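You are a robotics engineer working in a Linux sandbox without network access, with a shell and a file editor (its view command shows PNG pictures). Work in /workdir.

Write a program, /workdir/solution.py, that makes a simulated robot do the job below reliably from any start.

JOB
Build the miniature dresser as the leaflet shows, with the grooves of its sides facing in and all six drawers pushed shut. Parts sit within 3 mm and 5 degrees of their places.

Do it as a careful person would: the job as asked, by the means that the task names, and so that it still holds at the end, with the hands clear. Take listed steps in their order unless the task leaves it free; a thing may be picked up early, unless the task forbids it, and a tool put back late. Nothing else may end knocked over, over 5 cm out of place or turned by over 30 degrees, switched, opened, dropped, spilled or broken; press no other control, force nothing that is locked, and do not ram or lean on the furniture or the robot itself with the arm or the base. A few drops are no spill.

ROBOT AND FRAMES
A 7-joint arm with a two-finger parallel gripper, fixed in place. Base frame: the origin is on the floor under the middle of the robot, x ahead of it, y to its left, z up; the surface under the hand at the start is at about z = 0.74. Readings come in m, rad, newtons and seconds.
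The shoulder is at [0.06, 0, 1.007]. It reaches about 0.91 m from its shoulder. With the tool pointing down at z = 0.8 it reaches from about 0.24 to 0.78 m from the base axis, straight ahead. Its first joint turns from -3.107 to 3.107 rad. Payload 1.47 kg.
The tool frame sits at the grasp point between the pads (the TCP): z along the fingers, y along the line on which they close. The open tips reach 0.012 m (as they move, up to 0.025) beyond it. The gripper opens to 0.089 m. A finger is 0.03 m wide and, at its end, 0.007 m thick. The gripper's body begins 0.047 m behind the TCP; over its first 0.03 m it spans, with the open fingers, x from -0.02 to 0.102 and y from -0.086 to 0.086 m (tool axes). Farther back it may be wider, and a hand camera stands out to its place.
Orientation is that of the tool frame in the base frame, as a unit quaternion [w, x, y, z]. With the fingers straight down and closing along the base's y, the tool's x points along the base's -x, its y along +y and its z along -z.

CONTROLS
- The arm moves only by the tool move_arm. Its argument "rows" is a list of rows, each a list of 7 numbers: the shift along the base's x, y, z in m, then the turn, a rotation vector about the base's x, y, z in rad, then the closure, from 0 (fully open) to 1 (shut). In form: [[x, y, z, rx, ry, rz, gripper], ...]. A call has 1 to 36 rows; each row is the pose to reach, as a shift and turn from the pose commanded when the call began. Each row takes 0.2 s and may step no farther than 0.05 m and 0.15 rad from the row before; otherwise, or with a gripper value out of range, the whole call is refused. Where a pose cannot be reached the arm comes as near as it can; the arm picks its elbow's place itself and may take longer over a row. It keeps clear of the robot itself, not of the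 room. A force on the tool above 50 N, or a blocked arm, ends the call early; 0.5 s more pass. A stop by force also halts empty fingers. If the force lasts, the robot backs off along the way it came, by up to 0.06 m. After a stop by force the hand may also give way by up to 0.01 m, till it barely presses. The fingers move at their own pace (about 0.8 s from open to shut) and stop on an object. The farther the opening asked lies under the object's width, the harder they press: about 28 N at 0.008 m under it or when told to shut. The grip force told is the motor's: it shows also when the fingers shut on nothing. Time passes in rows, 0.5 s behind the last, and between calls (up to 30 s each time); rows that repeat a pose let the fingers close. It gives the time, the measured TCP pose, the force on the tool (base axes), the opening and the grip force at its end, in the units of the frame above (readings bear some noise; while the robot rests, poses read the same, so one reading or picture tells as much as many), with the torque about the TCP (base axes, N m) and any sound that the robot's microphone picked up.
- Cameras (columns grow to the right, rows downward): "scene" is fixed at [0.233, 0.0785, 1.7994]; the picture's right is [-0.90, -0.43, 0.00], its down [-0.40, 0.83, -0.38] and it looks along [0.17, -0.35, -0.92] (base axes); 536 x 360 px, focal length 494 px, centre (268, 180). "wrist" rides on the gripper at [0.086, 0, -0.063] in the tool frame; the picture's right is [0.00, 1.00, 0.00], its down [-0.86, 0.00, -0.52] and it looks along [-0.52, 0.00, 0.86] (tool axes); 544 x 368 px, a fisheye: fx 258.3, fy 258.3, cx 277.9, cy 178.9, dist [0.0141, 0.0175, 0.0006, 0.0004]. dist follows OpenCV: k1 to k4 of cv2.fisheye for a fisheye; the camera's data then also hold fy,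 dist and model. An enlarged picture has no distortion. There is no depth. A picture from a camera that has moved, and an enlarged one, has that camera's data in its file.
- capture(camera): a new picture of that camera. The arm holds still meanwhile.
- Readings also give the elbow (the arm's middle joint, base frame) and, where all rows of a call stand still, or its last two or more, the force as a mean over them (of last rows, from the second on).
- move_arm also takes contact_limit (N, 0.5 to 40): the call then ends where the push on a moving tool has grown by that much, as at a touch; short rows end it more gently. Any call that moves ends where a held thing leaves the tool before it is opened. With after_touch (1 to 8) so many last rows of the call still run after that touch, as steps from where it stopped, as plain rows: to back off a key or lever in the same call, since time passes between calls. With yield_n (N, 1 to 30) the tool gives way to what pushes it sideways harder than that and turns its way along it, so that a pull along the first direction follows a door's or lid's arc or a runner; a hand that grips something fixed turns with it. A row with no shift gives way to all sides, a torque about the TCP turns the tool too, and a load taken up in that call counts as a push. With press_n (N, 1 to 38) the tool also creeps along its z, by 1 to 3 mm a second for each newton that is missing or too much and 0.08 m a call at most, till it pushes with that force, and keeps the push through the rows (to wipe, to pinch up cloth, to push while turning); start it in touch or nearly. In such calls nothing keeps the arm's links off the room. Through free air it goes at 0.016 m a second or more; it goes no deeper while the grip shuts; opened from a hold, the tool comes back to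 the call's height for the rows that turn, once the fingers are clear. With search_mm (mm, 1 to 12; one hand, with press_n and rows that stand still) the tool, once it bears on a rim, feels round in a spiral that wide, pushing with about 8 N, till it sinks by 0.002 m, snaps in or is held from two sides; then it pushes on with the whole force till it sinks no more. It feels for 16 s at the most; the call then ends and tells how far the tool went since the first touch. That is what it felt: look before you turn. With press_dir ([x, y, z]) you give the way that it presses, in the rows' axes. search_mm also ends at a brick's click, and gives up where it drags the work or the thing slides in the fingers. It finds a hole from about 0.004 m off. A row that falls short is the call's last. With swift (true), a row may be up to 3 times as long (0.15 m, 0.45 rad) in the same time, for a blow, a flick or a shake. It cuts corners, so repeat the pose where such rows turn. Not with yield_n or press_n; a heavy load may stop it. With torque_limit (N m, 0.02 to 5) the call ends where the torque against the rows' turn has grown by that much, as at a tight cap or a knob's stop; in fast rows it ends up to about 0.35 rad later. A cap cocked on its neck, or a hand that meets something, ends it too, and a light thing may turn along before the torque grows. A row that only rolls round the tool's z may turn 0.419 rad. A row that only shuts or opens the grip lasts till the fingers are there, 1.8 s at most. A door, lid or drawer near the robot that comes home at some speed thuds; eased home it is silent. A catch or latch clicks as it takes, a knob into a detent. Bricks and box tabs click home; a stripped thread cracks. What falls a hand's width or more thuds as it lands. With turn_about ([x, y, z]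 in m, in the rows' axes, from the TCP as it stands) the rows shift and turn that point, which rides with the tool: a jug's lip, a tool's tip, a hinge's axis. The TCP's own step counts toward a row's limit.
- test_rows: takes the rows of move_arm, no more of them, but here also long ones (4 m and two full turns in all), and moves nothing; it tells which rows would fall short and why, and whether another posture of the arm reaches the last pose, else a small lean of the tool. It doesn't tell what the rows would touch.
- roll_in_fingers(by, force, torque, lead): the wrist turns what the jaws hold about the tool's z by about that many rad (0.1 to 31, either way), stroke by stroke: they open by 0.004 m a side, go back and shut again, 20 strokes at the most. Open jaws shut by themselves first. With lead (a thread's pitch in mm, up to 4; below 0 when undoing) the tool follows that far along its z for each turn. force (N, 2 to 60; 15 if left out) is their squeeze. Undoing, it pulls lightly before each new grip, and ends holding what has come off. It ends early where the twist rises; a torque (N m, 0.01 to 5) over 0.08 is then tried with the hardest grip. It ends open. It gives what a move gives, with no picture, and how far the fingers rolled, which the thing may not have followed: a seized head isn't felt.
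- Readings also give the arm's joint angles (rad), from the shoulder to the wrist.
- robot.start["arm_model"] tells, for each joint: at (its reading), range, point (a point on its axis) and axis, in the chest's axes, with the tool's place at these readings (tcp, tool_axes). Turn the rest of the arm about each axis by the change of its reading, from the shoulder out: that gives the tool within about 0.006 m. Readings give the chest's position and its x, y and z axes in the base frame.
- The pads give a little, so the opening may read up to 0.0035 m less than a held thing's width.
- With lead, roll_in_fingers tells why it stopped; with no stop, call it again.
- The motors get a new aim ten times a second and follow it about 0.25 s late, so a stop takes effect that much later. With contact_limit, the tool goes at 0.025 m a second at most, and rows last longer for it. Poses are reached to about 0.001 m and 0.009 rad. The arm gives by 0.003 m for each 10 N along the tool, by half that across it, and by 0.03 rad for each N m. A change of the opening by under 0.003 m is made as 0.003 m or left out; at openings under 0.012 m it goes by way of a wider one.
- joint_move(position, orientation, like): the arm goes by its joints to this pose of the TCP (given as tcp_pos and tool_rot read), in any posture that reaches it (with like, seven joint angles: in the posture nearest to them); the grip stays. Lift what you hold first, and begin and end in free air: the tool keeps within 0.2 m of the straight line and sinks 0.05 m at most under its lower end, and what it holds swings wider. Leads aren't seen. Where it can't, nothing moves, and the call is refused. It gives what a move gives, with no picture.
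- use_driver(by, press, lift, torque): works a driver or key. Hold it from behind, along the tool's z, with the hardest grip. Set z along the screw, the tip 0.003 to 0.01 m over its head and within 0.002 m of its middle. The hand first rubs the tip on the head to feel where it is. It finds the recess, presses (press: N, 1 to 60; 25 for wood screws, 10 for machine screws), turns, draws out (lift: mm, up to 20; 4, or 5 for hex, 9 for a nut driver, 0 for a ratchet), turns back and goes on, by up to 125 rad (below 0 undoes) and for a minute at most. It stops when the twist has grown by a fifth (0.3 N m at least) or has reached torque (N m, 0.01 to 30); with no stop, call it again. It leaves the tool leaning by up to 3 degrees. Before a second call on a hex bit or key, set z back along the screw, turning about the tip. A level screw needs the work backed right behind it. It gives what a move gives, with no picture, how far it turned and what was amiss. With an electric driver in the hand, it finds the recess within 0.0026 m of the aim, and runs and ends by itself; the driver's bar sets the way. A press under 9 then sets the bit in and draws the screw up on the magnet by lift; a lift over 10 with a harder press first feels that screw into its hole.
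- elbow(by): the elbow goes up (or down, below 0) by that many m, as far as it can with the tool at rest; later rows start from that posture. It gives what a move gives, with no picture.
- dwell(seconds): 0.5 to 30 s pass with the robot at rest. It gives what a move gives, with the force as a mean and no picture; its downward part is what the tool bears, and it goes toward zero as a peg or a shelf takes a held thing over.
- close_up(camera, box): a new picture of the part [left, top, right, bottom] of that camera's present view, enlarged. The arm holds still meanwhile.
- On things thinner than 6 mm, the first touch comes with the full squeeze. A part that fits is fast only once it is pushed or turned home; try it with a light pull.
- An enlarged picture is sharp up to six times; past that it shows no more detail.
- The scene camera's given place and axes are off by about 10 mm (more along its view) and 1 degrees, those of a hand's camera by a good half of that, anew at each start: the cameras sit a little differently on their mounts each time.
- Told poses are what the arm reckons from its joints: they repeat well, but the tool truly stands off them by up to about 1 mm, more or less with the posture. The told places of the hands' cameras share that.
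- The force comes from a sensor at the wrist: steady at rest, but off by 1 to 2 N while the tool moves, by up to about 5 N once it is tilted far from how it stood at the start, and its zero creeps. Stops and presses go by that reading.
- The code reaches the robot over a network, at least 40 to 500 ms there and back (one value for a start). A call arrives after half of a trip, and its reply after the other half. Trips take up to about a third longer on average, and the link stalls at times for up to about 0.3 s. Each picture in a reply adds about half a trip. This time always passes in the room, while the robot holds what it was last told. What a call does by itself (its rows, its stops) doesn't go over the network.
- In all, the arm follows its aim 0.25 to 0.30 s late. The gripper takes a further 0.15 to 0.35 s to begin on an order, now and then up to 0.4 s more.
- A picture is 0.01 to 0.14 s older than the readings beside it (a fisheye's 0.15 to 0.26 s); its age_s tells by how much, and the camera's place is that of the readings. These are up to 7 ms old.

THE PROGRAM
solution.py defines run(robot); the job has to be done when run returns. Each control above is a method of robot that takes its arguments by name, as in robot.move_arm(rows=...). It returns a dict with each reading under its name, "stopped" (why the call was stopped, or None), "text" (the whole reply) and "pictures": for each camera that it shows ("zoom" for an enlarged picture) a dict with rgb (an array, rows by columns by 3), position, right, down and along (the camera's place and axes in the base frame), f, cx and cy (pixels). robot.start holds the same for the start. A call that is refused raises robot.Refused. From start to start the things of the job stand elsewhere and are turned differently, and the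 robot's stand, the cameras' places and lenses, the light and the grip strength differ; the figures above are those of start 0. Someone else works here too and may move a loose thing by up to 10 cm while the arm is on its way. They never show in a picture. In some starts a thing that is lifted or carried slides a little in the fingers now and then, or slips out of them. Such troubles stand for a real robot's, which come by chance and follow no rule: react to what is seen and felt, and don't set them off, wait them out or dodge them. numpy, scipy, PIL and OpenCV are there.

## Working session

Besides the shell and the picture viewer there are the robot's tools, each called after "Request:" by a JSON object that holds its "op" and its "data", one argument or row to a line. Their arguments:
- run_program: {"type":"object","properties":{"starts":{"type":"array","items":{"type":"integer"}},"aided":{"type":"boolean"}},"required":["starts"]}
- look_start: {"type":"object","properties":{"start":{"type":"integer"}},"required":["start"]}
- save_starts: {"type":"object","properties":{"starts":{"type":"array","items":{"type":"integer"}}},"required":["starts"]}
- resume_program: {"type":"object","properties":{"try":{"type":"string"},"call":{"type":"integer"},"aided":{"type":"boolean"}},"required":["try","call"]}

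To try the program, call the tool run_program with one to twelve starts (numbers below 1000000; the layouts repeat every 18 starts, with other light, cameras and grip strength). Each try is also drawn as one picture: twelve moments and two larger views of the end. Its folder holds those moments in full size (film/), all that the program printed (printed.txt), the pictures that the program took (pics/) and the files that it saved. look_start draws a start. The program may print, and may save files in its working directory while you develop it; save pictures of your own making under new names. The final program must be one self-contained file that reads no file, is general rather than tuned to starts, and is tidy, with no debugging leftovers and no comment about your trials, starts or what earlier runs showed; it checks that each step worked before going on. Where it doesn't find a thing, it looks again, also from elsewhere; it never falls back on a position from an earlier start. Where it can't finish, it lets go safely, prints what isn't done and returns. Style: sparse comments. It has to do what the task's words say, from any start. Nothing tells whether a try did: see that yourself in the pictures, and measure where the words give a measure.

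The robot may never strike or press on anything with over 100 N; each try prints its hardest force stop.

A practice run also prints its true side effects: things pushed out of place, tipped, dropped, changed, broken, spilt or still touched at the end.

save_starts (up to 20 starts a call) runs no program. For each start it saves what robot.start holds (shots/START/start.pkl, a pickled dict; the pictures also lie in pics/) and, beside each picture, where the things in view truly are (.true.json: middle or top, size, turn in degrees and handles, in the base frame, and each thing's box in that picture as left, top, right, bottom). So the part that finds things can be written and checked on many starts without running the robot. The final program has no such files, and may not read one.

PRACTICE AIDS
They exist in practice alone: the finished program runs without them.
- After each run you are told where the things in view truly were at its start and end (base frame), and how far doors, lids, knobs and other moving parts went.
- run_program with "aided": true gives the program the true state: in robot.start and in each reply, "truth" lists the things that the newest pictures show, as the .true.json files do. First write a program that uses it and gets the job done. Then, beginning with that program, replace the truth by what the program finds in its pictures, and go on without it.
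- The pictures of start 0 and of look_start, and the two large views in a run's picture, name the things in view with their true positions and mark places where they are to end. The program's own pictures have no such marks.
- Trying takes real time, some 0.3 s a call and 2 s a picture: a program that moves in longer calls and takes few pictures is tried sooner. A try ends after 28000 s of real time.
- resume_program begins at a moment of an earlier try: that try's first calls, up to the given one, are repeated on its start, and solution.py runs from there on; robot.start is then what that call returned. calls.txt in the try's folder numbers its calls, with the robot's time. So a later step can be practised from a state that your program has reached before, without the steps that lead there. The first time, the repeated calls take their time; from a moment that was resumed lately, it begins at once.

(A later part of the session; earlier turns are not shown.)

```bash
cd /workdir; wc -l src/*.py; cat mk.sh; cat src/10_geom.py src/20_parts.py src/25_kinds.py
```

```text
   180 src/10_geom.py
    79 src/20_parts.py
   164 src/25_kinds.py
   186 src/30_vision.py
   104 src/35_search.py
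   170 src/40_arm.py
   232 src/50_bench.py
   226 src/60_scout.py
   318 src/65_plan.py
   481 src/70_job.py
  2140 total
#!/bin/bash
cd /workdir; cat src/*.py "$@" > solution.py; python3 -c "import solution" && wc -l solution.py
"""Builds the miniature dresser: finds each part in pictures, fits it by sight and touch, and checks it."""
import collections
import contextlib
import copy
import itertools

import cv2
import numpy as np
from scipy.optimize import least_squares
from scipy.spatial import ConvexHull, cKDTree
from scipy.spatial.transform import Rotation
from scipy.stats import theilslopes

MM = 0.001
DEG = np.pi / 180
inv = np.linalg.inv
norm = np.linalg.norm


# ---------------------------------------------------------------- frames

def frame(rot=None, pos=(0, 0, 0)):
    m = np.eye(4)
    if rot is not None:
        m[:3, :3] = rot
    m[:3, 3] = pos
    return m


def shift(x=0.0, y=0.0, z=0.0):
    """A translation given in mm."""
    return frame(pos=(x * MM, y * MM, z * MM))


def turn(axis, degrees):
    return frame(Rotation.from_euler(axis, degrees, degrees=True).as_matrix())


def twist(d):
    return frame(cv2.Rodrigues(np.array(d[3:6], float))[0], d[:3])


def rotvec(m):
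    return Rotation.from_matrix(m[:3, :3]).as_rotvec()


def apply(m, points):
    return points @ m[:3, :3].T + m[:3, 3]


def gap(a, b):
    """Distance (mm) and angle (degrees) between two poses."""
    d = inv(a) @ b
    return norm(d[:3, 3]) / MM, norm(rotvec(d)) / DEG


def level(m):
    return frame(pos=m[:3, 3]) @ turn("z", np.arctan2(m[1, 0], m[0, 0]) / DEG)


def spread(*values):
    """Three lengths in mm and three angles in degrees, as a vector in m and rad."""
    return np.array(values, float) * np.repeat([MM, DEG], 3)


# ---------------------------------------------------------------- solids

class Solid:
    """A convex solid through a row of polygons (mm)."""

    def __init__(self, rings):
        rings = np.array(rings, float) * MM
        self.points = rings.reshape(-1, 3)
        self.edges = np.array([(r[i - 1], r[i]) for r in rings for i in range(len(r))]
                              + [pair for a, b in zip(rings, rings[1:]) for pair in zip(a, b)])
        self.planes = np.unique(ConvexHull(self.points).equations.round(7), axis=0)

    def depth(self, points):
        """Negative inside; outside it is a lower bound of the distance."""
        return (points @ self.planes[:, :3].T + self.planes[:, 3]).max(axis=-1)

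    def span(self, eye, points, grow):
        """Where each ray from the eye (0) to its point (1) enters and leaves the solid."""
        room = grow - self.planes[:, :3] @ eye - self.planes[:, 3]
        rate = (points - eye) @ self.planes[:, :3].T
        t = room / np.where(np.abs(rate) < 1e-12, 1e-12, rate)
        return np.where(rate <= -1e-12, t, 0).max(axis=1), np.where(rate > -1e-12, t, 1).min(axis=1).clip(None, 1)


def pm(width, middle=0.0):
    return middle - width / 2, middle + width / 2


def loft(axis, *sections):
    """A solid through rectangles, each given by its place along the axis and its two other ranges."""
    return Solid([[np.insert(np.array([u[i], v[j]], float), axis, at) for i, j in ((0, 0), (1, 0), (1, 1), (0, 1))]
                  for at, u, v in sections])


def box(x, y, z):
    return loft(2, (z[0], x, y), (z[1], x, y))


def lathe(height, *sections):
    """A round solid along y, from pairs of place and radius."""
    angles = np.arange(18) * 20 * DEG
    return Solid([np.c_[r * np.cos(angles), y + 0 * angles, height + r * np.sin(angles)] for y, r in sections])


class Body:
    """Convex solids less holes."""

    def __init__(self, solids, holes=()):
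        self.solids, self.holes = list(solids), list(holes)
        self.corners = np.vstack([s.points for s in self.solids])
        self.low, self.high = self.corners.min(axis=0), self.corners.max(axis=0)
        self.middle = (self.low + self.high) / 2
        self.radius = norm(self.corners - self.middle, axis=1).max()

    def distance(self, points):
        """A lower bound of the points' least distance from the solids, in mm."""
        near = points[((points > self.low - 0.03) & (points < self.high + 0.03)).all(axis=1)]
        return min(30.0, *(s.depth(near).min() / MM for s in self.solids)) if len(near) else 30.0

    def contains(self, points):
        inside = np.any([s.depth(points) < 1e-7 for s in self.solids], axis=0)
        for hole in self.holes:
            inside &= hole.depth(points) > 1e-6
        return inside

    def hides(self, eye, points):
        """Which points this body hides from the eye (all in its own frame)."""
        hidden = np.zeros(len(points), bool)
        cuts = [h.span(eye, points, 0.05 * MM) for h in self.holes]
        for solid in self.solids:
            a, b = solid.span(eye, points, -0.05 * MM)
            inside = b - a
            for c, d in cuts:
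                inside = inside - (np.minimum(b, d) - np.maximum(a, c)).clip(0)
            hidden |= inside > 1e-4
        return hidden


class Shape(Body):
    """A body with short edge pieces for matching against pictures, and surface points for clearance."""

    def __init__(self, solids, holes=()):
        super().__init__(solids, holes)
        segments = np.vstack([s.edges for s in self.solids + self.holes])
        lengths = norm(segments[:, 1] - segments[:, 0], axis=1)
        counts = np.ceil(lengths / MM - 1e-6).astype(int)
        edge = np.repeat(np.arange(len(counts)), counts)
        rank = np.concatenate([np.arange(n) for n in counts])
        share = (rank + 0.5) / counts[edge]
        along = (segments[edge, 1] - segments[edge, 0]) / lengths[edge, None]
        points = segments[edge, 0] + along * (share * lengths[edge])[:, None]
        u = np.cross(along, [0.36, 0.48, 0.8])
        u /= norm(u, axis=1)[:, None]
        angles = np.arange(90) * 4 * DEG + 0.05
        around = u[:, None] * np.cos(angles)[:, None] + np.cross(along, u)[:, None] * np.sin(angles)[:, None]
        wood = self.contains(points[:, None] + 0.08 * MM * around)
        bend = np.abs(wood.mean(axis=1) - 0.5) * 360
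        keep = (bend > 15) & (bend < 170)
        keep &= np.isin(np.arange(len(keep)), np.unique(points.round(6), axis=0, return_index=True)[1])
        self.points, self.along, self.around, self.wood = points[keep], along[keep], around[keep], wood[keep]
        self.rank, self.bend, self.length = (rank - counts[edge] // 2)[keep], bend[keep], lengths[edge][keep] / MM
        self.group, self.stress = np.abs(self.along).argmax(axis=1), np.ones(3)
        grid = np.stack(np.meshgrid(*(np.linspace(a, b, 2 + int((b - a) / (6 * MM)))
                                      for a, b in zip(self.low, self.high))), axis=-1).reshape(-1, 3)
        self.skin = np.vstack([self.corners, self.points[self.rank % 4 == 0], grid[self.contains(grid)]])
        core = np.random.default_rng(0).uniform(self.low + 1.5 * MM, self.high - 1.5 * MM, (400, 3))
        self.core = core[self.contains(core)][:120]

    def stressed(self, *stress):
        """The same shape, with its edges along x, y and z counting by these factors."""
        other = copy.copy(self)
        other.stress = np.array(stress)
        return other


# ---------------------------------------------------------------- the kit and the hand (mm)
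# The dresser's frame lies in the middle of the base's top: x to the right, y to the back, z up.

WORKTOP, BOARD, TABLE, ABOVE_ALL = 740.0, -20.0, -29.0, 105.0
STANDOFF, PRESS = 60.0, 20.0
HEIGHT, GROOVES, GROOVE = 90.2, (29.5, 61.2), 5.1
DOWN = frame([[0, -1, 0], [-1, 0, 0], [0, 0, -1]])
CAMERA = frame([[0, -0.856, -0.517], [1, 0, 0], [0, -0.517, 0.856]], (0.086, 0, -0.063))


def panel(thick, faces):
    return Shape([box(pm(thick), pm(48), (0, HEIGHT)),
                  loft(2, (-12.8, pm(thick - 4), pm(28)), (-9.8, pm(thick), pm(32)), (0, pm(thick), pm(32))),
                  loft(2, (HEIGHT, pm(thick), pm(20)), (HEIGHT + 7, pm(thick), pm(20)),
                       (HEIGHT + 10, pm(thick - 4), pm(16)))],
                 [box(pm(3, s * (thick - 3) / 2), pm(48), pm(GROOVE, z)) for s in faces for z in GROOVES])


def rail():
    xs = np.linspace(-62, 62, 13)
    tops = 16.4 + 4.6 * np.cos(xs * np.pi / 62)
    return Shape([loft(0, (a, pm(5), (0, h)), (b, pm(5), (0, k))) for a, b, h, k in zip(xs, xs[1:], tops, tops[1:])]
                 + [loft(2, (-8, pm(11.4, x), pm(2.4)), (-6, pm(14, x), pm(5)), (0, pm(14, x), pm(5)))
                    for x in (-31, 31)])


MORTISES = ((-61, 8.5), (0, 10.5), (61, 8.5))
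BASE = Shape([box(pm(148), pm(66), (BOARD, 0))],
             [box(pm(w, x), pm(32.5, -3), (-14, 0)) for x, w in MORTISES] + [box(pm(130.6), pm(4.5, 23.6), (-12, 0))])
SIDE, DIVIDER, RAIL = panel(8, [1]), panel(10, [-1, 1]), rail()
BACK = Shape([loft(2, (0, pm(128.3), pm(2.3)), (1.6, pm(130), pm(4)), (100.4, pm(130), pm(4)),
                   (102, pm(130), pm(2.3)))])
TOP = Shape([box(pm(144), pm(58), (0, 9))],
            [box(pm(w, x), pm(20.5, -2), (0, 9)) for x, w in MORTISES]
            + [box(pm(14.5, x), pm(5.5, 19), (0, 9)) for x in (-31, 31)])
SHELF = Shape([loft(1, (-24, pm(55), pm(2.1)), (-22.2, pm(57.4), pm(4.5)), (22.2, pm(57.4), pm(4.5)),
                    (24, pm(55), pm(2.1)))])
DRAWER = Shape([loft(1, (-24, pm(51), (0, 26)), (21.75, pm(51), (0, 26)), (24, pm(48), (1.5, 24.5)))],
               [box(pm(45), (-19.1, 19.4), (3, 26))])
KNOB = [lathe(13, (-32.2, 3.6), (-29.6, 4.6), (-26.3, 2.1)), lathe(13, (-26.3, 2.1), (-24, 2.1))]
RIM = np.array([(s * x, y, 26) for s in (-1, 1) for y in range(-15, 16, 5) for x in (24, 20.5)]) * MM
DECK = box(pm(846), (-222, 99), (TABLE - 60, BOARD))


def leaflet(left, right, foot):
    """The room that the leaflet takes up as it leans back on its stand."""
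    return loft(2, (TABLE, (left, right), (foot, foot + 210)), (275, (left, right), (foot + 165, foot + 210)))


def tip(opening):
    """How far the fingertips reach beyond the TCP at this opening."""
    return np.sqrt(55 ** 2 - (opening / 2 - 9) ** 2) - 30


class Hand(Body):
    """Fingers, gripper, camera and wrist at one opening, in the tool's frame."""

    made = {}

    def __init__(self, opening):
        end, solids = tip(opening), []
        for s in (-1, 1):
            def out(a, b):
                return sorted((s * (opening / 2 + a), s * (opening / 2 + b)))
            solids += [box(pm(30), out(0, 7), (end - 20, end)), box(pm(30), out(0, 13), (end - 42, end - 20)),
                       box(pm(36), out(2, 19), (-50, end - 39)), box(pm(24), out(2, 34), (-62, end - 52))]
        self.shown = Body(solids + [box((-20, 29), pm(70), (-60, -47))])
        super().__init__(solids + [box(pm(40), pm(max(110, opening + 84)), (-77, -47)),
                                   box((20, 102), pm(44), (-90, -47)), box(pm(84), pm(120), (-150, -77)),
                                   box((-58, -30), pm(50), (-122, -80)), box(pm(130), pm(130), (-320, -150))])

    @classmethod
    def at(cls, opening):
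        key = round(opening)
        if key not in cls.made:
            cls.made[key] = cls(key)
        return cls.made[key]


class Grasp:
    """A hold on a part: the tool's pose in the part's frame, and the width between the pads."""

    def __init__(self, pose, width, cost=0.0):
        self.pose, self.width, self.cost = pose, width, cost


def pinch(pads, side, lean, width, cost):
    """A grasp from the middle of the pads, the camera's side (0 is the front) and the lean towards it."""
    return Grasp(shift(*pads) @ turn("z", side) @ DOWN @ turn("y", -lean) @ shift(z=10 - tip(width)), width, cost)


def handles(shape):
    """Grasps all round a small part, for moving it to a better place."""
    size, found = (shape.high - shape.low) / MM, []
    for side, lean in itertools.product((0, 90, 180, 270), (0, 20, -20, 45, -45, 135, -135)):
        width, depth = size[:2] if side % 180 == 0 else size[1::-1]
        corner = [0, -np.sign(lean) * (depth / 2 - 9) * (abs(lean) > 20), np.sign(90 - abs(lean)) * (size[2] / 2 - 6)]
        if width < 70:
            found.append(pinch(shape.middle / MM + apply(turn("z", side), corner), side, lean, width, abs(lean) / 45))
    return found


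def panel_grasps(thick):
    """Grasps on a side or the divider: by its edges, and by its faces for when it has fallen on an edge."""
    return ([pinch((0, 0, HEIGHT - below), side, lean, 48, abs(lean) / 25) for side in (90, 270)
             for lean, below in ((0, 22), (12, 22), (-12, 22), (25, 22), (-25, 22), (45, 12), (-45, 12))]
            + [pinch((0, y, HEIGHT - 14), side, lean * np.sign(y) * np.sign(side - 90), thick, 3)
               for y in (-11, 11) for side in (0, 180) for lean in (38, 50)])


def lying_handles(thick):
    """Grasps from above on a side or the divider that lies on a face or on an edge."""
    return [pinch(apply(turn("z", side), [0, -np.sign(lean) * out, 45 + along]), side, lean, width,
                  abs(abs(lean) - 90) / 45 + abs(along) / 25)
            for side, width, out in ((0, thick, 13), (180, thick, 13), (90, 48, 0), (270, 48, 0))
            for lean in (70, 90, 110, -70, -90, -110) for along in (0, -28, 28)]


class Kind:
    """A sort of part: its shape, wood and number, the turns that leave it the same, how it rests and is held."""

    def __init__(self, name, shape, wood, count=0, same="", rests=(), grasps=(), knob=None):
        self.name, self.shape, self.wood, self.count = name, shape, np.array(wood), count
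        self.rests, self.grasps = rests, list(grasps)
        self.bulk = Shape(shape.solids + knob, shape.holes) if knob else shape
        self.front = Shape(knob) if knob else shape
        self.same = [np.eye(4)] + [self.turned(axis, 180) for axis in same]
        width, depth, _ = shape.high - shape.low
        self.thin = depth < 6 * MM
        self.turns = [self.turned("z", yaw) @ self.turned("x", flip) for flip in (0, 180)
                      for yaw in range(0, 360, 90 if abs(width - depth) < 5 * MM else 180)]
        self.twins = [self]

    def turned(self, axis, degrees):
        centre = frame(pos=self.shape.middle)
        return centre @ turn(axis, degrees) @ inv(centre)


# Hues as log(R/G) and log(G/B) less the board's, each with its spread.
RED, DARK, PALE = ((0.42, 0.12), (0.12, 0.16)), ((0.08, -0.08), (0.07, 0.05)), ((0.07, 0.14), (0.1, 0.11))
UPRIGHT, BACK_DOWN, SIDE_DOWN = np.eye(4), turn("x", -90), turn("y", 90)
TUMBLED = [BACK_DOWN, SIDE_DOWN, turn("y", -90), turn("x", 180), turn("xy", (90, 20)), turn("xy", (90, -20))]
PROPPED = [turn(axis, angle) for axis in "xy" for angle in (27, -27)]
ON_TOP = HEIGHT + 9 - BOARD
PANEL_RESTS = [(rot, 0) for rot in (UPRIGHT, SIDE_DOWN, BACK_DOWN, turn("x", 22), turn("x", 44), turn("x", 66),
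                                    turn("y", 35), turn("y", 62))]

KINDS = {k.name: k for k in (
    Kind("base", BASE, DARK),
    Kind("side", SIDE, RED, 2, "", PANEL_RESTS, panel_grasps(8)),
    Kind("divider", DIVIDER, RED, 1, "z", PANEL_RESTS, panel_grasps(10)),
    Kind("back", BACK, PALE, 1, "xyz", [(turn("x", 3), 0), (BACK_DOWN, 0), (UPRIGHT, 15)],
         [pinch((x, 0, z), side, lean, 4, abs(lean) / 25 + (x * (180 - side) < 0) / 2 + (z - 78) / 9)
          for x in (-31, 31) for z in (78, 87) for side in (90, 270) for lean in (0, 12, -12, 22, -22)]),
    Kind("top", TOP, DARK, 1, "y", [(UPRIGHT, 9), (UPRIGHT, 0)],
         [pinch((x, 0, z), side, lean, 58, abs(lean) / 15 + abs(x) / 10)
          for x in (0, -48, 48) for side in (90, 270) for lean, z in ((0, 8), (0, 11), (10, 10), (-10, 10))]),
    Kind("shelf", SHELF, PALE, 4, "xyz", [(UPRIGHT, 9), (UPRIGHT, 0)],
         [pinch((0, -25, 5.3), 0, lean, 57.4, abs(lean - 10) / 10) for lean in (10, 6, 14, 0)]),
    Kind("drawer", DRAWER, PALE, 6, "", [(UPRIGHT, 0), (UPRIGHT, -9)] + [(rot, 0) for rot in TUMBLED + PROPPED],
         [pinch((0, -21, z), 0, lean, 51, abs(lean - 15) / 15)
          for lean, z in ((15, 18), (8, 17), (25, 19.5), (35, 20.5))], KNOB),
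    Kind("rail", RAIL, RED, 1, "z", [(UPRIGHT, 0), (BACK_DOWN, 0), (UPRIGHT, ON_TOP), (BACK_DOWN, ON_TOP)],
         [pinch((0, 0, 15), side, lean, 5, abs(lean) / 20) for side in (90, 270) for lean in (0, 12, -12)]))}
RACKED = ("side", "divider", "back")
KINDS["side"].twins = KINDS["divider"].twins = [KINDS["side"], KINDS["divider"]]

# For moving a part to a better place: the grasps, and the ways to set it down, each with the grasps that lead on.
HANDLES = {name: handles(KINDS[name].shape) for name in ("top", "shelf", "drawer")}
HANDLES["drawer"] += [pinch(pads, side + about, lean, wall, 1 + abs(lean) / 45)
                      for pads, side, wall in (((-24, 0, 25), 0, 3), ((24, 0, 25), 0, 3), ((0, 21.7, 25), 90, 4.6))
                      for about in (0, 180) for lean in (0, 18, -18, 50, -50)]
STAGES = {name: [(UPRIGHT, KINDS[name].grasps)] for name in HANDLES}
STAGES["drawer"] += [(rot, [g for g in HANDLES["drawer"] if g.pose[2, 2] < -0.6]) for rot in TUMBLED[:3]]
HANDLES |= {"side": lying_handles(8), "divider": lying_handles(10)}
STAGES |= {name: [(turn(axis, angle), KINDS[name].grasps) for axis in "xy" for angle in (90, -90)]
           for name in ("side", "divider")}

# A fallen rail is taken by its edges (FLAT), laid on the top (LEDGE), tilted (SCOOPED) and taken again (SLANTED).
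FLAT = [Grasp(inv(BACK_DOWN) @ pinch((0, 10.5, 9.4), side, 0, 21, 0).pose, 21) for side in (90, 270)]
LEDGE = shift(0, -19.5, HEIGHT + 11.5) @ turn("z", 180) @ BACK_DOWN
SCOOPED = shift(0, -31.5, HEIGHT + 11) @ turn("x", 73) @ shift(0, 8.5, -11.5)
SLANTED = [pinch((0, 0, 28.8), side, lean, 5, 0) for side in (90, 270) for lean in (40, -40)]

# Where a finger may go under a fallen back: a frame on its rim, with z inward, and the way across (mm).
RIMS = ([(shift(x, 0, 102) @ turn("y", 180), 102) for x in range(-48, 49, 16)]
        + [(shift(65, 0, z) @ turn("y", -90), 130) for z in range(15, 88, 12)])
SKEWS = (0, 25, -25, 45, -45)

# Offsets for one try after another: along the camera's line of sight, where doubt is greatest, and across it.
NUDGES = ((0, 0), (0, 0), (1.2, 0), (-1.2, 0), (0, 0.8), (0, -0.8), (2.4, 0), (-2.4, 0))


class Slot:
    """Where a part belongs. It engages `stroke` mm before its seat and is let go at one of the `stops`."""

    def __init__(self, name, seat, stroke, stops=(0,)):
        self.name, self.kind, self.seat = name, KINDS[name.split()[-1]], seat
        self.stroke, self.stops, self.slides = stroke, stops, stops[0] > 0
        self.out = np.array([0, -1, 0] if self.slides else [0, 0, 1])
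        self.approach, self.ready = self.at(stroke + 15), self.at(stroke + 2.5)
        self.entry = [self.at(stroke + 1.5), self.at(stroke - (7 if self.slides else 5))]
        self.nudges = [shift(b, 0, a) if self.slides else shift(a, b) for a, b in NUDGES]

    def at(self, out):
        return shift(*(self.out * out)) @ self.seat


class BackSlot(Slot):
    """The back dips one corner into its groove, slides it to the groove's end, and then rocks level."""

    def __init__(self):
        super().__init__("back", shift(0, 23.6, -12), 12)
        self.approach, self.ready, *self.entry = (
            self.at(out) @ shift(x - 65, y) @ turn("y", -tilt) @ shift(65) for x, y, out, tilt in
            ((3, 4, 25, 4), (3, 0, 14.5, 4), (3, 0, 13.5, 4), (3, 0, 7, 4), (-1.8, 0, 7, 4), (-1.8, 0, 6, 0)))
        self.nudges = [shift(y=y) for y in (0, 0, 0.8, -0.8, 1.5, -1.5)]


COLUMNS = (("left", -31), ("right", 31))
FLOORS = (0.0, *(z + 2.0 for z in GROOVES))
SLOTS = ([Slot("left side", shift(-61, -3), 12.8), Slot("right side", shift(61, -3) @ turn("z", 180), 12.8),
          Slot("divider", shift(0, -3), 12.8), BackSlot(), Slot("top", shift(0, -1, HEIGHT), 10)]
         + [Slot(f"{tier} {column} shelf", shift(x, -3, z), 48, (25, 29))
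            for tier, z in zip(("lower", "upper"), GROOVES) for column, x in COLUMNS]
         + [Slot(f"{tier} {column} drawer", shift(x, -3, z + 0.4), 48, (26, 30))
            for tier, z in zip(("bottom", "middle", "upper"), FLOORS) for column, x in COLUMNS]
         + [Slot("rail", shift(0, 18, HEIGHT + 9), 8)])


class Part:
    def __init__(self, kind, pose):
        self.kind, self.pose, self.slot, self.moves = kind, pose, None, 0

    @property
    def centre(self):
        return apply(self.pose, self.kind.shape.middle)

    @property
    def corners(self):
        return apply(self.pose, self.kind.bulk.corners)
```

```bash
cd /workdir; cat src/65_plan.py
```

```text
# ---------------------------------------------------------------- choosing how to take and bring a part

class Pick:
    """A way to take a part: its pose (of those that look alike), the grasp, and the room at each finger."""

    def __init__(self, part, pose, grasp, room, cost):
        self.part, self.grasp, self.room, self.cost = part, grasp, room, cost
        self.joints, self.hold, self.slid, self.rack = None, inv(grasp.pose), False, None
        self.aim(pose)

    def aim(self, pose):
        self.pose, self.tool = pose, pose @ self.grasp.pose

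    def legs(self):
        """The tool's way in, up to where it grips."""
        return [(self.tool @ shift(z=-45), 10), (self.tool, 5)]

    def stations(self):
        return [self.tool @ shift(z=-STANDOFF), self.tool, shift(z=25) @ self.tool]


class Hook(Pick):
    """A pick of a fallen back: the lower finger goes under its rim at a slope, and raises it about its far edge."""

    def __init__(self, part, pose, rim, hand, slope, board):
        (self.rim, self.across), self.hand, self.slope, self.board = rim, hand, slope, board
        self.full = 22 - 11 * abs(hand[0, 2])
        super().__init__(part, pose, Grasp(self.rim @ shift(z=self.full) @ hand @ shift(z=-tip(4)), 4), 13, 0)

    def aim(self, pose):
        """The finger goes as far under the rim as the board allows."""
        self.pose, self.bite = pose, 0.0
        spare = (apply(self.phase(0)[1], Hand.at(4 + 2 * self.room).corners)[:, 2].min() - self.board) / MM
        self.bite = min(self.full - 9, (spare - 1) / np.sin(self.slope * DEG))
        self.inward = (pose @ self.rim)[:3, 2] * [1, 1, 0]
        self.tool = shift(*(-5 * self.inward)) @ self.phase(0)[1]

    def phase(self, share):
        """The back's and the tool's poses at this share of the way up."""
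        hinge, opening = self.rim @ shift(0, -2, self.across), 4 + 2 * self.room
        start = np.arcsin(-(self.pose @ hinge)[2, 2]) / DEG
        angle, drop = share * max(0.0, 65 - start), apply(self.pose, BACK.corners)[:, 2].min() - self.board
        pose = frame(pos=(0, 0, -share * max(0.0, drop))) @ self.pose @ hinge @ turn("x", angle)
        return pose @ inv(hinge), (pose @ shift(z=-self.across) @ turn("x", max(7.0, self.slope - start - angle))
                                   @ shift(0, opening / 2, self.bite + share * (self.full - self.bite)) @ self.hand
                                   @ shift(z=-tip(opening)))

    def legs(self):
        arc = [(shift(*(3 * (1 - s) * self.inward)) @ self.phase(s)[1], 3 if s else 2) for s in np.linspace(0, 1, 9)]
        return [(self.tool @ shift(z=-25), 8), (self.tool, 2)] + arc

    def stations(self):
        return [self.tool @ shift(z=-STANDOFF), self.tool, self.phase(0.5)[1], self.phase(1)[1]]


Way = collections.namedtuple("Way", "joints cost stop")


def tight(clearance):
    return max(0.0, 5 - clearance) ** 2 / 8


def awkward(q):
    return abs(q[2]) + 2 * max(0, 0.9 - q[3]) + 2 * max(0, q[3] - 2.7) + 2 * max(0, abs(q[6]) - 2.7)


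class Planner(Scout):
    def strain(self, poses):
        """A posture that carries the tool through these poses, with its cost; None if there is none."""
        best = None
        for first in self.arm.chain.postures(poses[0]):
            path = [first] + [self.arm.chain.solve(pose, first) for pose in poses[1:]]
            if all(q is not None and apart(q, first) < 1.2 for q in path):
                cost = 0.15 * apart(first, self.arm.joints) + max(map(awkward, path))
                if best is None or cost < best.cost:
                    best = Way(first, cost, 0)
        return best

    def way_in(self, slot, part, grasp, need):
        """How to fit a part that is held like this; None if it can't be done."""
        cloud, first = self.cloud(part), self.site @ slot.approach @ grasp.pose
        shut, wide = Hand.at(grasp.width), Hand.at(grasp.width + 8)
        if self.hidden(part, (first @ CAMERA)[:3, 3], self.site @ slot.approach) > 0.3:
            return None
        for stop in slot.stops:
            last = self.site @ slot.at(stop) @ grasp.pose
            coming = [between(first, last, s) for s in (0, 0.5, 1)]
            leaving = coming if slot.slides else [last @ shift(z=-back) for back in (0, 15, 35)]
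            clear = min(self.clearance(hand, pose, cloud) for hand, poses in ((shut, coming), (wide, leaving))
                        for pose in poses)
            way = self.strain([first, last, shift(z=25) @ first]) if clear > need else None
            if way:
                return Way(way.joints, way.cost + tight(clear) + 0.1 * (stop - slot.stops[0]), stop)
        return None

    def way_down(self, part, pose, grasp):
        """How to set down a part that is held like this; None if it can't be done."""
        cloud, tool = self.cloud(part), pose @ grasp.pose
        clear = min(self.clearance(Hand.at(grasp.width + more), tool @ shift(z=-back), cloud)
                    for more, back in ((0, 0), (8, 0), (8, 25)))
        return self.strain([shift(z=25) @ tool, tool, tool @ shift(z=-STANDOFF)]) if clear > 0.8 else None

    def raised(self, part, pose, grasp):
        """The grasp, moved up until the fingers clear what the part lies on; None if too little is left to hold."""
        rise = 1.7 - self.clearance(Hand.at(grasp.width), pose @ grasp.pose, np.zeros((0, 3)))
        if rise <= 0:
            return grasp
        moved = inv(pose) @ shift(z=rise) @ pose @ grasp.pose
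        x, y, z = apply(inv(moved), part.kind.shape.points).T / MM
        held = (np.abs(x) < 14) & (y > grasp.width / 2 - 1.5) & (np.abs(z - tip(grasp.width) + 10) < 9)
        return Grasp(moved, grasp.width, grasp.cost + rise / 10) if held.sum() >= 5 else None

    def picks(self, part, grasps):
        """The ways to take this part with a clear hand, whether in reach or not."""
        cloud, others = self.cloud(), self.cloud(part)
        for same, grasp in itertools.product(part.kind.same, grasps):
            pose = part.pose @ same
            grasp = (pose @ grasp.pose)[2, 2] < -0.6 and self.raised(part, pose, grasp)
            if not grasp:
                continue
            tool = pose @ grasp.pose
            clear, room = max((min(self.clearance(Hand.at(grasp.width + 2 * room), tool @ shift(z=-back), cloud)
                                   for back in (0, 25)), room) for room in (9, 7, 5, 3.5))
            clear = min(clear, self.clearance(Hand.at(grasp.width), tool, others))
            if clear > 1.5 and self.clearance(Hand.at(grasp.width + 4), tool, cloud) > 1:
                pick = Pick(part, pose, grasp, room, grasp.cost + tight(clear))
                pick.cost += self.risk(pick)
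                yield pick

    def risk(self, pick):
        """What speaks against a pick: a hidden part, a rack where the fingers go, and failures of its like."""
        eye = (pick.tool @ shift(z=-STANDOFF) @ CAMERA)[:3, 3]
        racked = Hand.at(pick.grasp.width + 2 * pick.room).distance(apply(inv(pick.tool), self.racks)) < 0.5
        failures = sum(np.all(np.less(gap(pick.tool, other), (8, 4))) for other in self.failed)
        return 2 * (self.hidden(pick.part, eye) + racked + failures) if failures < 2 else np.inf

    def choose(self, picks, onward):
        """The cheapest pick in reach for which there is a way onward."""
        best = None
        for pick in sorted(picks, key=lambda p: p.cost):
            if pick.cost >= (best.cost if best else np.inf):
                break
            way = self.strain(pick.stations())
            then = way and onward(pick)
            if then:
                pick.joints, pick.cost = way.joints, pick.cost + way.cost + then.cost
                best = pick if best is None or pick.cost < best.cost else best
        return best

    def blockers(self, slot, grasp=None):
        """The loose parts that lie where a part would come in, or the hand that holds it so."""
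        bodies = [(slot.kind.bulk, pose) for pose in (slot.approach, slot.at(slot.stroke))]
        if grasp and slot.slides:
            bodies += [(Hand.at(grasp.width + 8), pose @ grasp.pose) for pose in (slot.approach, slot.at(slot.stops[0]))]
        return [p for p in self.loose if any(
            body.distance(apply(inv(self.site @ pose) @ p.pose, p.kind.bulk.skin)) < 5 for body, pose in bodies)]

    def plan(self, slot, parts):
        blockers = self.blockers(slot)
        picks = [pick for part in parts if all(b is part for b in blockers)
                 for pick in self.picks(part, slot.kind.grasps)]
        need = 0.5 - 0.8 * min(self.setbacks, 3)
        return self.choose(picks, lambda pick: self.way_in(slot, pick.part, pick.grasp, need))

    def plan_flat(self, rails):
        return self.choose([pick for rail in rails for pick in self.picks(rail, FLAT)],
                           lambda pick: self.way_down(pick.part, self.site @ LEDGE, pick.grasp))

    def hooks(self, back):
        """The ways to raise a fallen back with a clear hand."""
        cloud, hand = self.cloud(back), Hand.at(30)
        low = np.vstack([cloud, self.racks])
        poses = [pose for same in back.kind.same if (pose := back.pose @ same)[2, 1] > 0]
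        for pose, rim, skew, side, slope in itertools.product(poses, RIMS, SKEWS, (0, 180), (32, 40, 50, 60)):
            hook = Hook(back, pose, rim, turn("y", skew) @ turn("z", side), slope, self.board)
            grip = hook.bite + 22 - hook.full
            if grip > 4 and all(self.clearance(hand, tool, low) > 0.3 for tool in (hook.tool, hook.phase(0)[1])):
                way = [hook.phase(share) for share in (0.3, 0.65, 1)] + [(pose, hook.tool @ shift(z=-STANDOFF))]
                if all(self.clearance(hand, tool, cloud) > 4 and BACK.distance(apply(inv(at), cloud)) > -1.5
                       for at, tool in way):
                    off = abs(apply(inv(rim[0]), BACK.middle)[0]) / (60 * MM)
                    hook.cost = off + abs(skew) / 40 + 12 / (grip * np.cos(slope * DEG)) + self.risk(hook)
                    yield hook

    def way_to_rack(self, pick):
        """How to stand a fallen part in an empty rack; None if it can't be done."""
        part, kind, ways = pick.part, pick.part.kind, []
        cloud, turns = self.cloud(part), kind.same + [kind.turned("z", 180)] * (len(kind.same) == 1)
        for stand, turned, along in itertools.product(self.stands, turns, (0, 20, -20) if kind.thin else (0,)):
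            pose = stand.pose @ shift(x=along) @ turned
            tool = pose @ pick.grasp.pose
            if (stand.kind is kind and tool[2, 2] < -0.6 and kind.bulk.distance(apply(inv(pose), cloud)) > 2
                    and Hand.at(pick.grasp.width + 8).distance(apply(inv(tool), self.racks)) > 3
                    and (way := self.way_down(part, pose, pick.grasp))):
                ways.append((Way(way.joints, way.cost + abs(along) / 40, 0), pose))
        if not ways:
            return None
        way, pose = min(ways, key=lambda w: w[0].cost)
        pick.rack = pose, way.joints
        return way

    def plan_rack(self, parts):
        """A pick of a fallen part that lets it be stood in a rack, from where it can be taken well."""
        fallen = [part for part in parts if abs(part.pose[2, 2]) < 0.95 and any(s.kind is part.kind for s in self.stands)]
        picks = [pick for part in fallen for pick in self.picks(part, part.kind.grasps)]
        return (self.choose(picks, self.way_to_rack)
                or self.choose([hook for part in fallen if part.kind.thin for hook in self.hooks(part)], self.way_to_rack))

    def free_places(self, part, taken, may_stay):
        """Spots on the open board, the handiest first."""
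        spots = np.array([(x, y) for x in range(-360, 391, 15) for y in range(-185, 61, 15) if abs(x) > 135 or y < -165])
        points = apply(self.home, np.c_[spots, np.zeros(len(spots))] * MM)
        room = taken.query(points[:, :2])[0] / MM
        reach, way = norm(points[:, :2] - self.arm.chain.shoulder[:2], axis=1), norm(points - part.centre, axis=1)
        found = []
        for k in np.argsort(8 * np.abs(reach - 0.48) + (45 + part.kind.bulk.radius / MM - room).clip(0) / 20 + way):
            if room[k] > 52 and (may_stay or way[k] > 0.07) and all(norm(spots[k] - other) > 50 for other in found):
                found.append(spots[k])
        return found[:6]

    @staticmethod
    def stages(part):
        """The ways to set a part down that a turn of the hand allows and that leave it no worse, the best first."""
        ups = np.array([(part.pose @ same)[2, :3] for same in part.kind.same])
        stages = [(rot, grasps) for rot, grasps in STAGES.get(part.kind.name, ())
                  if rot[2, 2] > ups[:, 2].max() - 0.7 and (ups @ rot[2, :3]).max() > -0.5]
        return sorted(stages, key=lambda stage: -2 * stage[0][2, 2] - (ups @ stage[0][2, :3]).max())

    @staticmethod
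    def from_above(part):
        """Upright grasps across a part, however it lies."""
        shape, found = part.kind.bulk, []
        for k, along, side in itertools.product(range(3), (0, -0.22, 0.22), (90, 270)):
            axis = part.pose[:3, k] * (shape.high - shape.low)[k]
            tool = frame(pos=part.centre + along * axis) @ turn("z", np.arctan2(axis[1], axis[0]) / DEG + side) @ DOWN
            x, y, z = apply(inv(tool) @ part.pose, shape.skin).T / MM
            y, z = y[np.abs(x) < 15], z[np.abs(x) < 15]
            depth = min(z.max(), z.min() + 30)
            low, high = y[z <= depth].min(), y[z <= depth].max()
            if abs(part.pose[2, k]) < 0.7 and high - low < 70:
                tool = tool @ shift(0, (low + high) / 2, depth - tip(high - low))
                found.append(Grasp(inv(part.pose) @ tool, high - low, 3 * abs(along)))
        return found

    def plan_stage(self, part, grasps, stages):
        """A pick and a resting pose on the open board, by one of these grasps and stages."""
        taken = cKDTree(np.vstack([self.cloud(part), self.racks])[:, :2])
        for rot, then in stages:
            rest = resting(part.kind.bulk, rot)
            shallow = (self.raised(part, self.home @ shift(y=-150) @ rest, grasp) for grasp in grasps)
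            picks = list(self.picks(part, list(filter(None, shallow))))
            for spot in self.free_places(part, taken, bool(then)) if picks else ():
                goals = [self.home @ shift(*spot) @ turn("z", yaw) @ rest for yaw in range(0, 360, 30)]
                costs = [(self.prospect(part, goal, then) if then else gap(part.pose, goal)[1], goal) for goal in goals
                         if taken.query(apply(goal, part.kind.bulk.skin)[:, :2])[0].min() > 14 * MM]
                for _, goal in sorted((c for c in costs if c[0] < np.inf), key=lambda c: c[0]):
                    if pick := self.choose(map(copy.copy, picks), lambda p: self.way_down(part, goal, p.grasp)):
                        return pick, goal
        return None

    def prospect(self, part, pose, grasps):
        """What it would cost to take the part at this pose."""
        was, part.pose = part.pose, pose
        best = self.choose(self.picks(part, grasps), lambda pick: Way(None, 0, 0))
        part.pose = was
        return best.cost if best else np.inf

    def presses(self, part, face):
        """The ways to set both fingertips on this face of a part, whose x runs along the part."""
        cloud, hand = self.cloud(part), Hand.at(PRESS)
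        for share, side, lean in itertools.product((0, -0.4, 0.4), range(0, 360, 30), (0, 20, -20, 40, -40)):
            tool = (face @ shift(share * part.kind.shape.radius / MM) @ turn("z", side) @ DOWN @ turn("y", -lean)
                    @ shift(15 * np.sign(lean), 0, -tip(PRESS)))
            clear = min(hand.distance(apply(inv(tool @ shift(z=-back)), cloud)) for back in (0, 25, 50))
            if clear > 2 and self.clearance(hand, tool, cloud) > 0:
                pick = Pick(part, part.pose, Grasp(inv(part.pose) @ tool, PRESS), 0, 2 * abs(share) + abs(lean) / 40)
                pick.cost += tight(clear) + self.risk(pick)
                yield pick

    def plan_drag(self, part, grasps):
        """A press on a flat part that is hemmed in, and a way to slide it to where one of these grasps takes it."""
        bulk, cloud, size = part.kind.bulk, self.cloud(part), (part.kind.shape.high - part.kind.shape.low) / MM
        along, up = part.pose[:3, np.argmax(size)], part.pose[:3, np.argmin(size)]
        up = up * np.sign(up[2])
        middle = frame(np.c_[along, np.cross(up, along), up], part.centre)
        presses = list(self.presses(part, middle @ shift(z=size.min() / 2))) if up[2] > 0.85 else []
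        sink = (part.centre[2] - self.board) / MM - size.min() / 2
        flat, within = shift(z=-sink) @ level(middle), inv(middle) @ part.pose
        # It can slide off what it lies on, but not on to anything else.
        solid = np.vstack([cloud, self.racks])
        reach = np.repeat([MM, 20 * MM * (sink > 3)], [len(cloud), len(self.racks)])
        ahead = solid[bulk.solids[0].depth(apply(inv(flat @ within), solid)) > reach]
        moves = itertools.product(range(16, 125, 7), range(0, 360, 30), (0, 25, -25, 50, -50, 80, -80))
        for length, heading, yaw in sorted(moves, key=lambda m: m[0] + abs(m[2])) if presses else ():
            way = [flat @ turn("z", heading) @ shift(s * length) @ turn("z", s * yaw - heading) @ within
                   for s in np.linspace(0, 1, 7)[1:]]
            x, y, _ = apply(inv(self.home) @ way[-1], bulk.middle)
            if (DECK.depth(np.array([x, y, (BOARD - 30) * MM])) < -25 * MM
                    and bulk.distance(apply(inv(way[-1]), solid)) > 3
                    and all(bulk.distance(apply(inv(pose), ahead)) > 0 for pose in way)
                    and self.prospect(part, way[-1], grasps) < 4):
                motions = [pose @ inv(flat @ within) for pose in way]
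                clear = [copy.copy(pick) for pick in presses if all(
                    Hand.at(PRESS).distance(apply(inv(shift(z=-sink) @ m @ pick.tool), cloud)) > 2 for m in motions)]
                if pick := self.choose(clear, lambda p: self.strain([p.tool, motions[-1] @ p.tool])):
                    return pick, motions, way[-1]
        return None

    def plan_move(self, slot, part):
        """Plans a move after which the part is easier to fit, or is out of the way, or at least can settle."""
        wanted = part.kind is slot.kind
        useful = [g for g in slot.kind.grasps if wanted and (
            self.way_in(slot, part, g, 0.5) or self.way_to_rack(Pick(part, part.pose, g, 0, 0)))]
        stages = [(rot, ([g for g in then if g in useful] or then) if wanted else None) for rot, then in self.stages(part)]
        return (self.plan_stage(part, HANDLES.get(part.kind.name, ()), stages)
                or self.plan_stage(part, self.from_above(part), [(frame((inv(self.home) @ part.pose)[:3, :3]), None)]))
```

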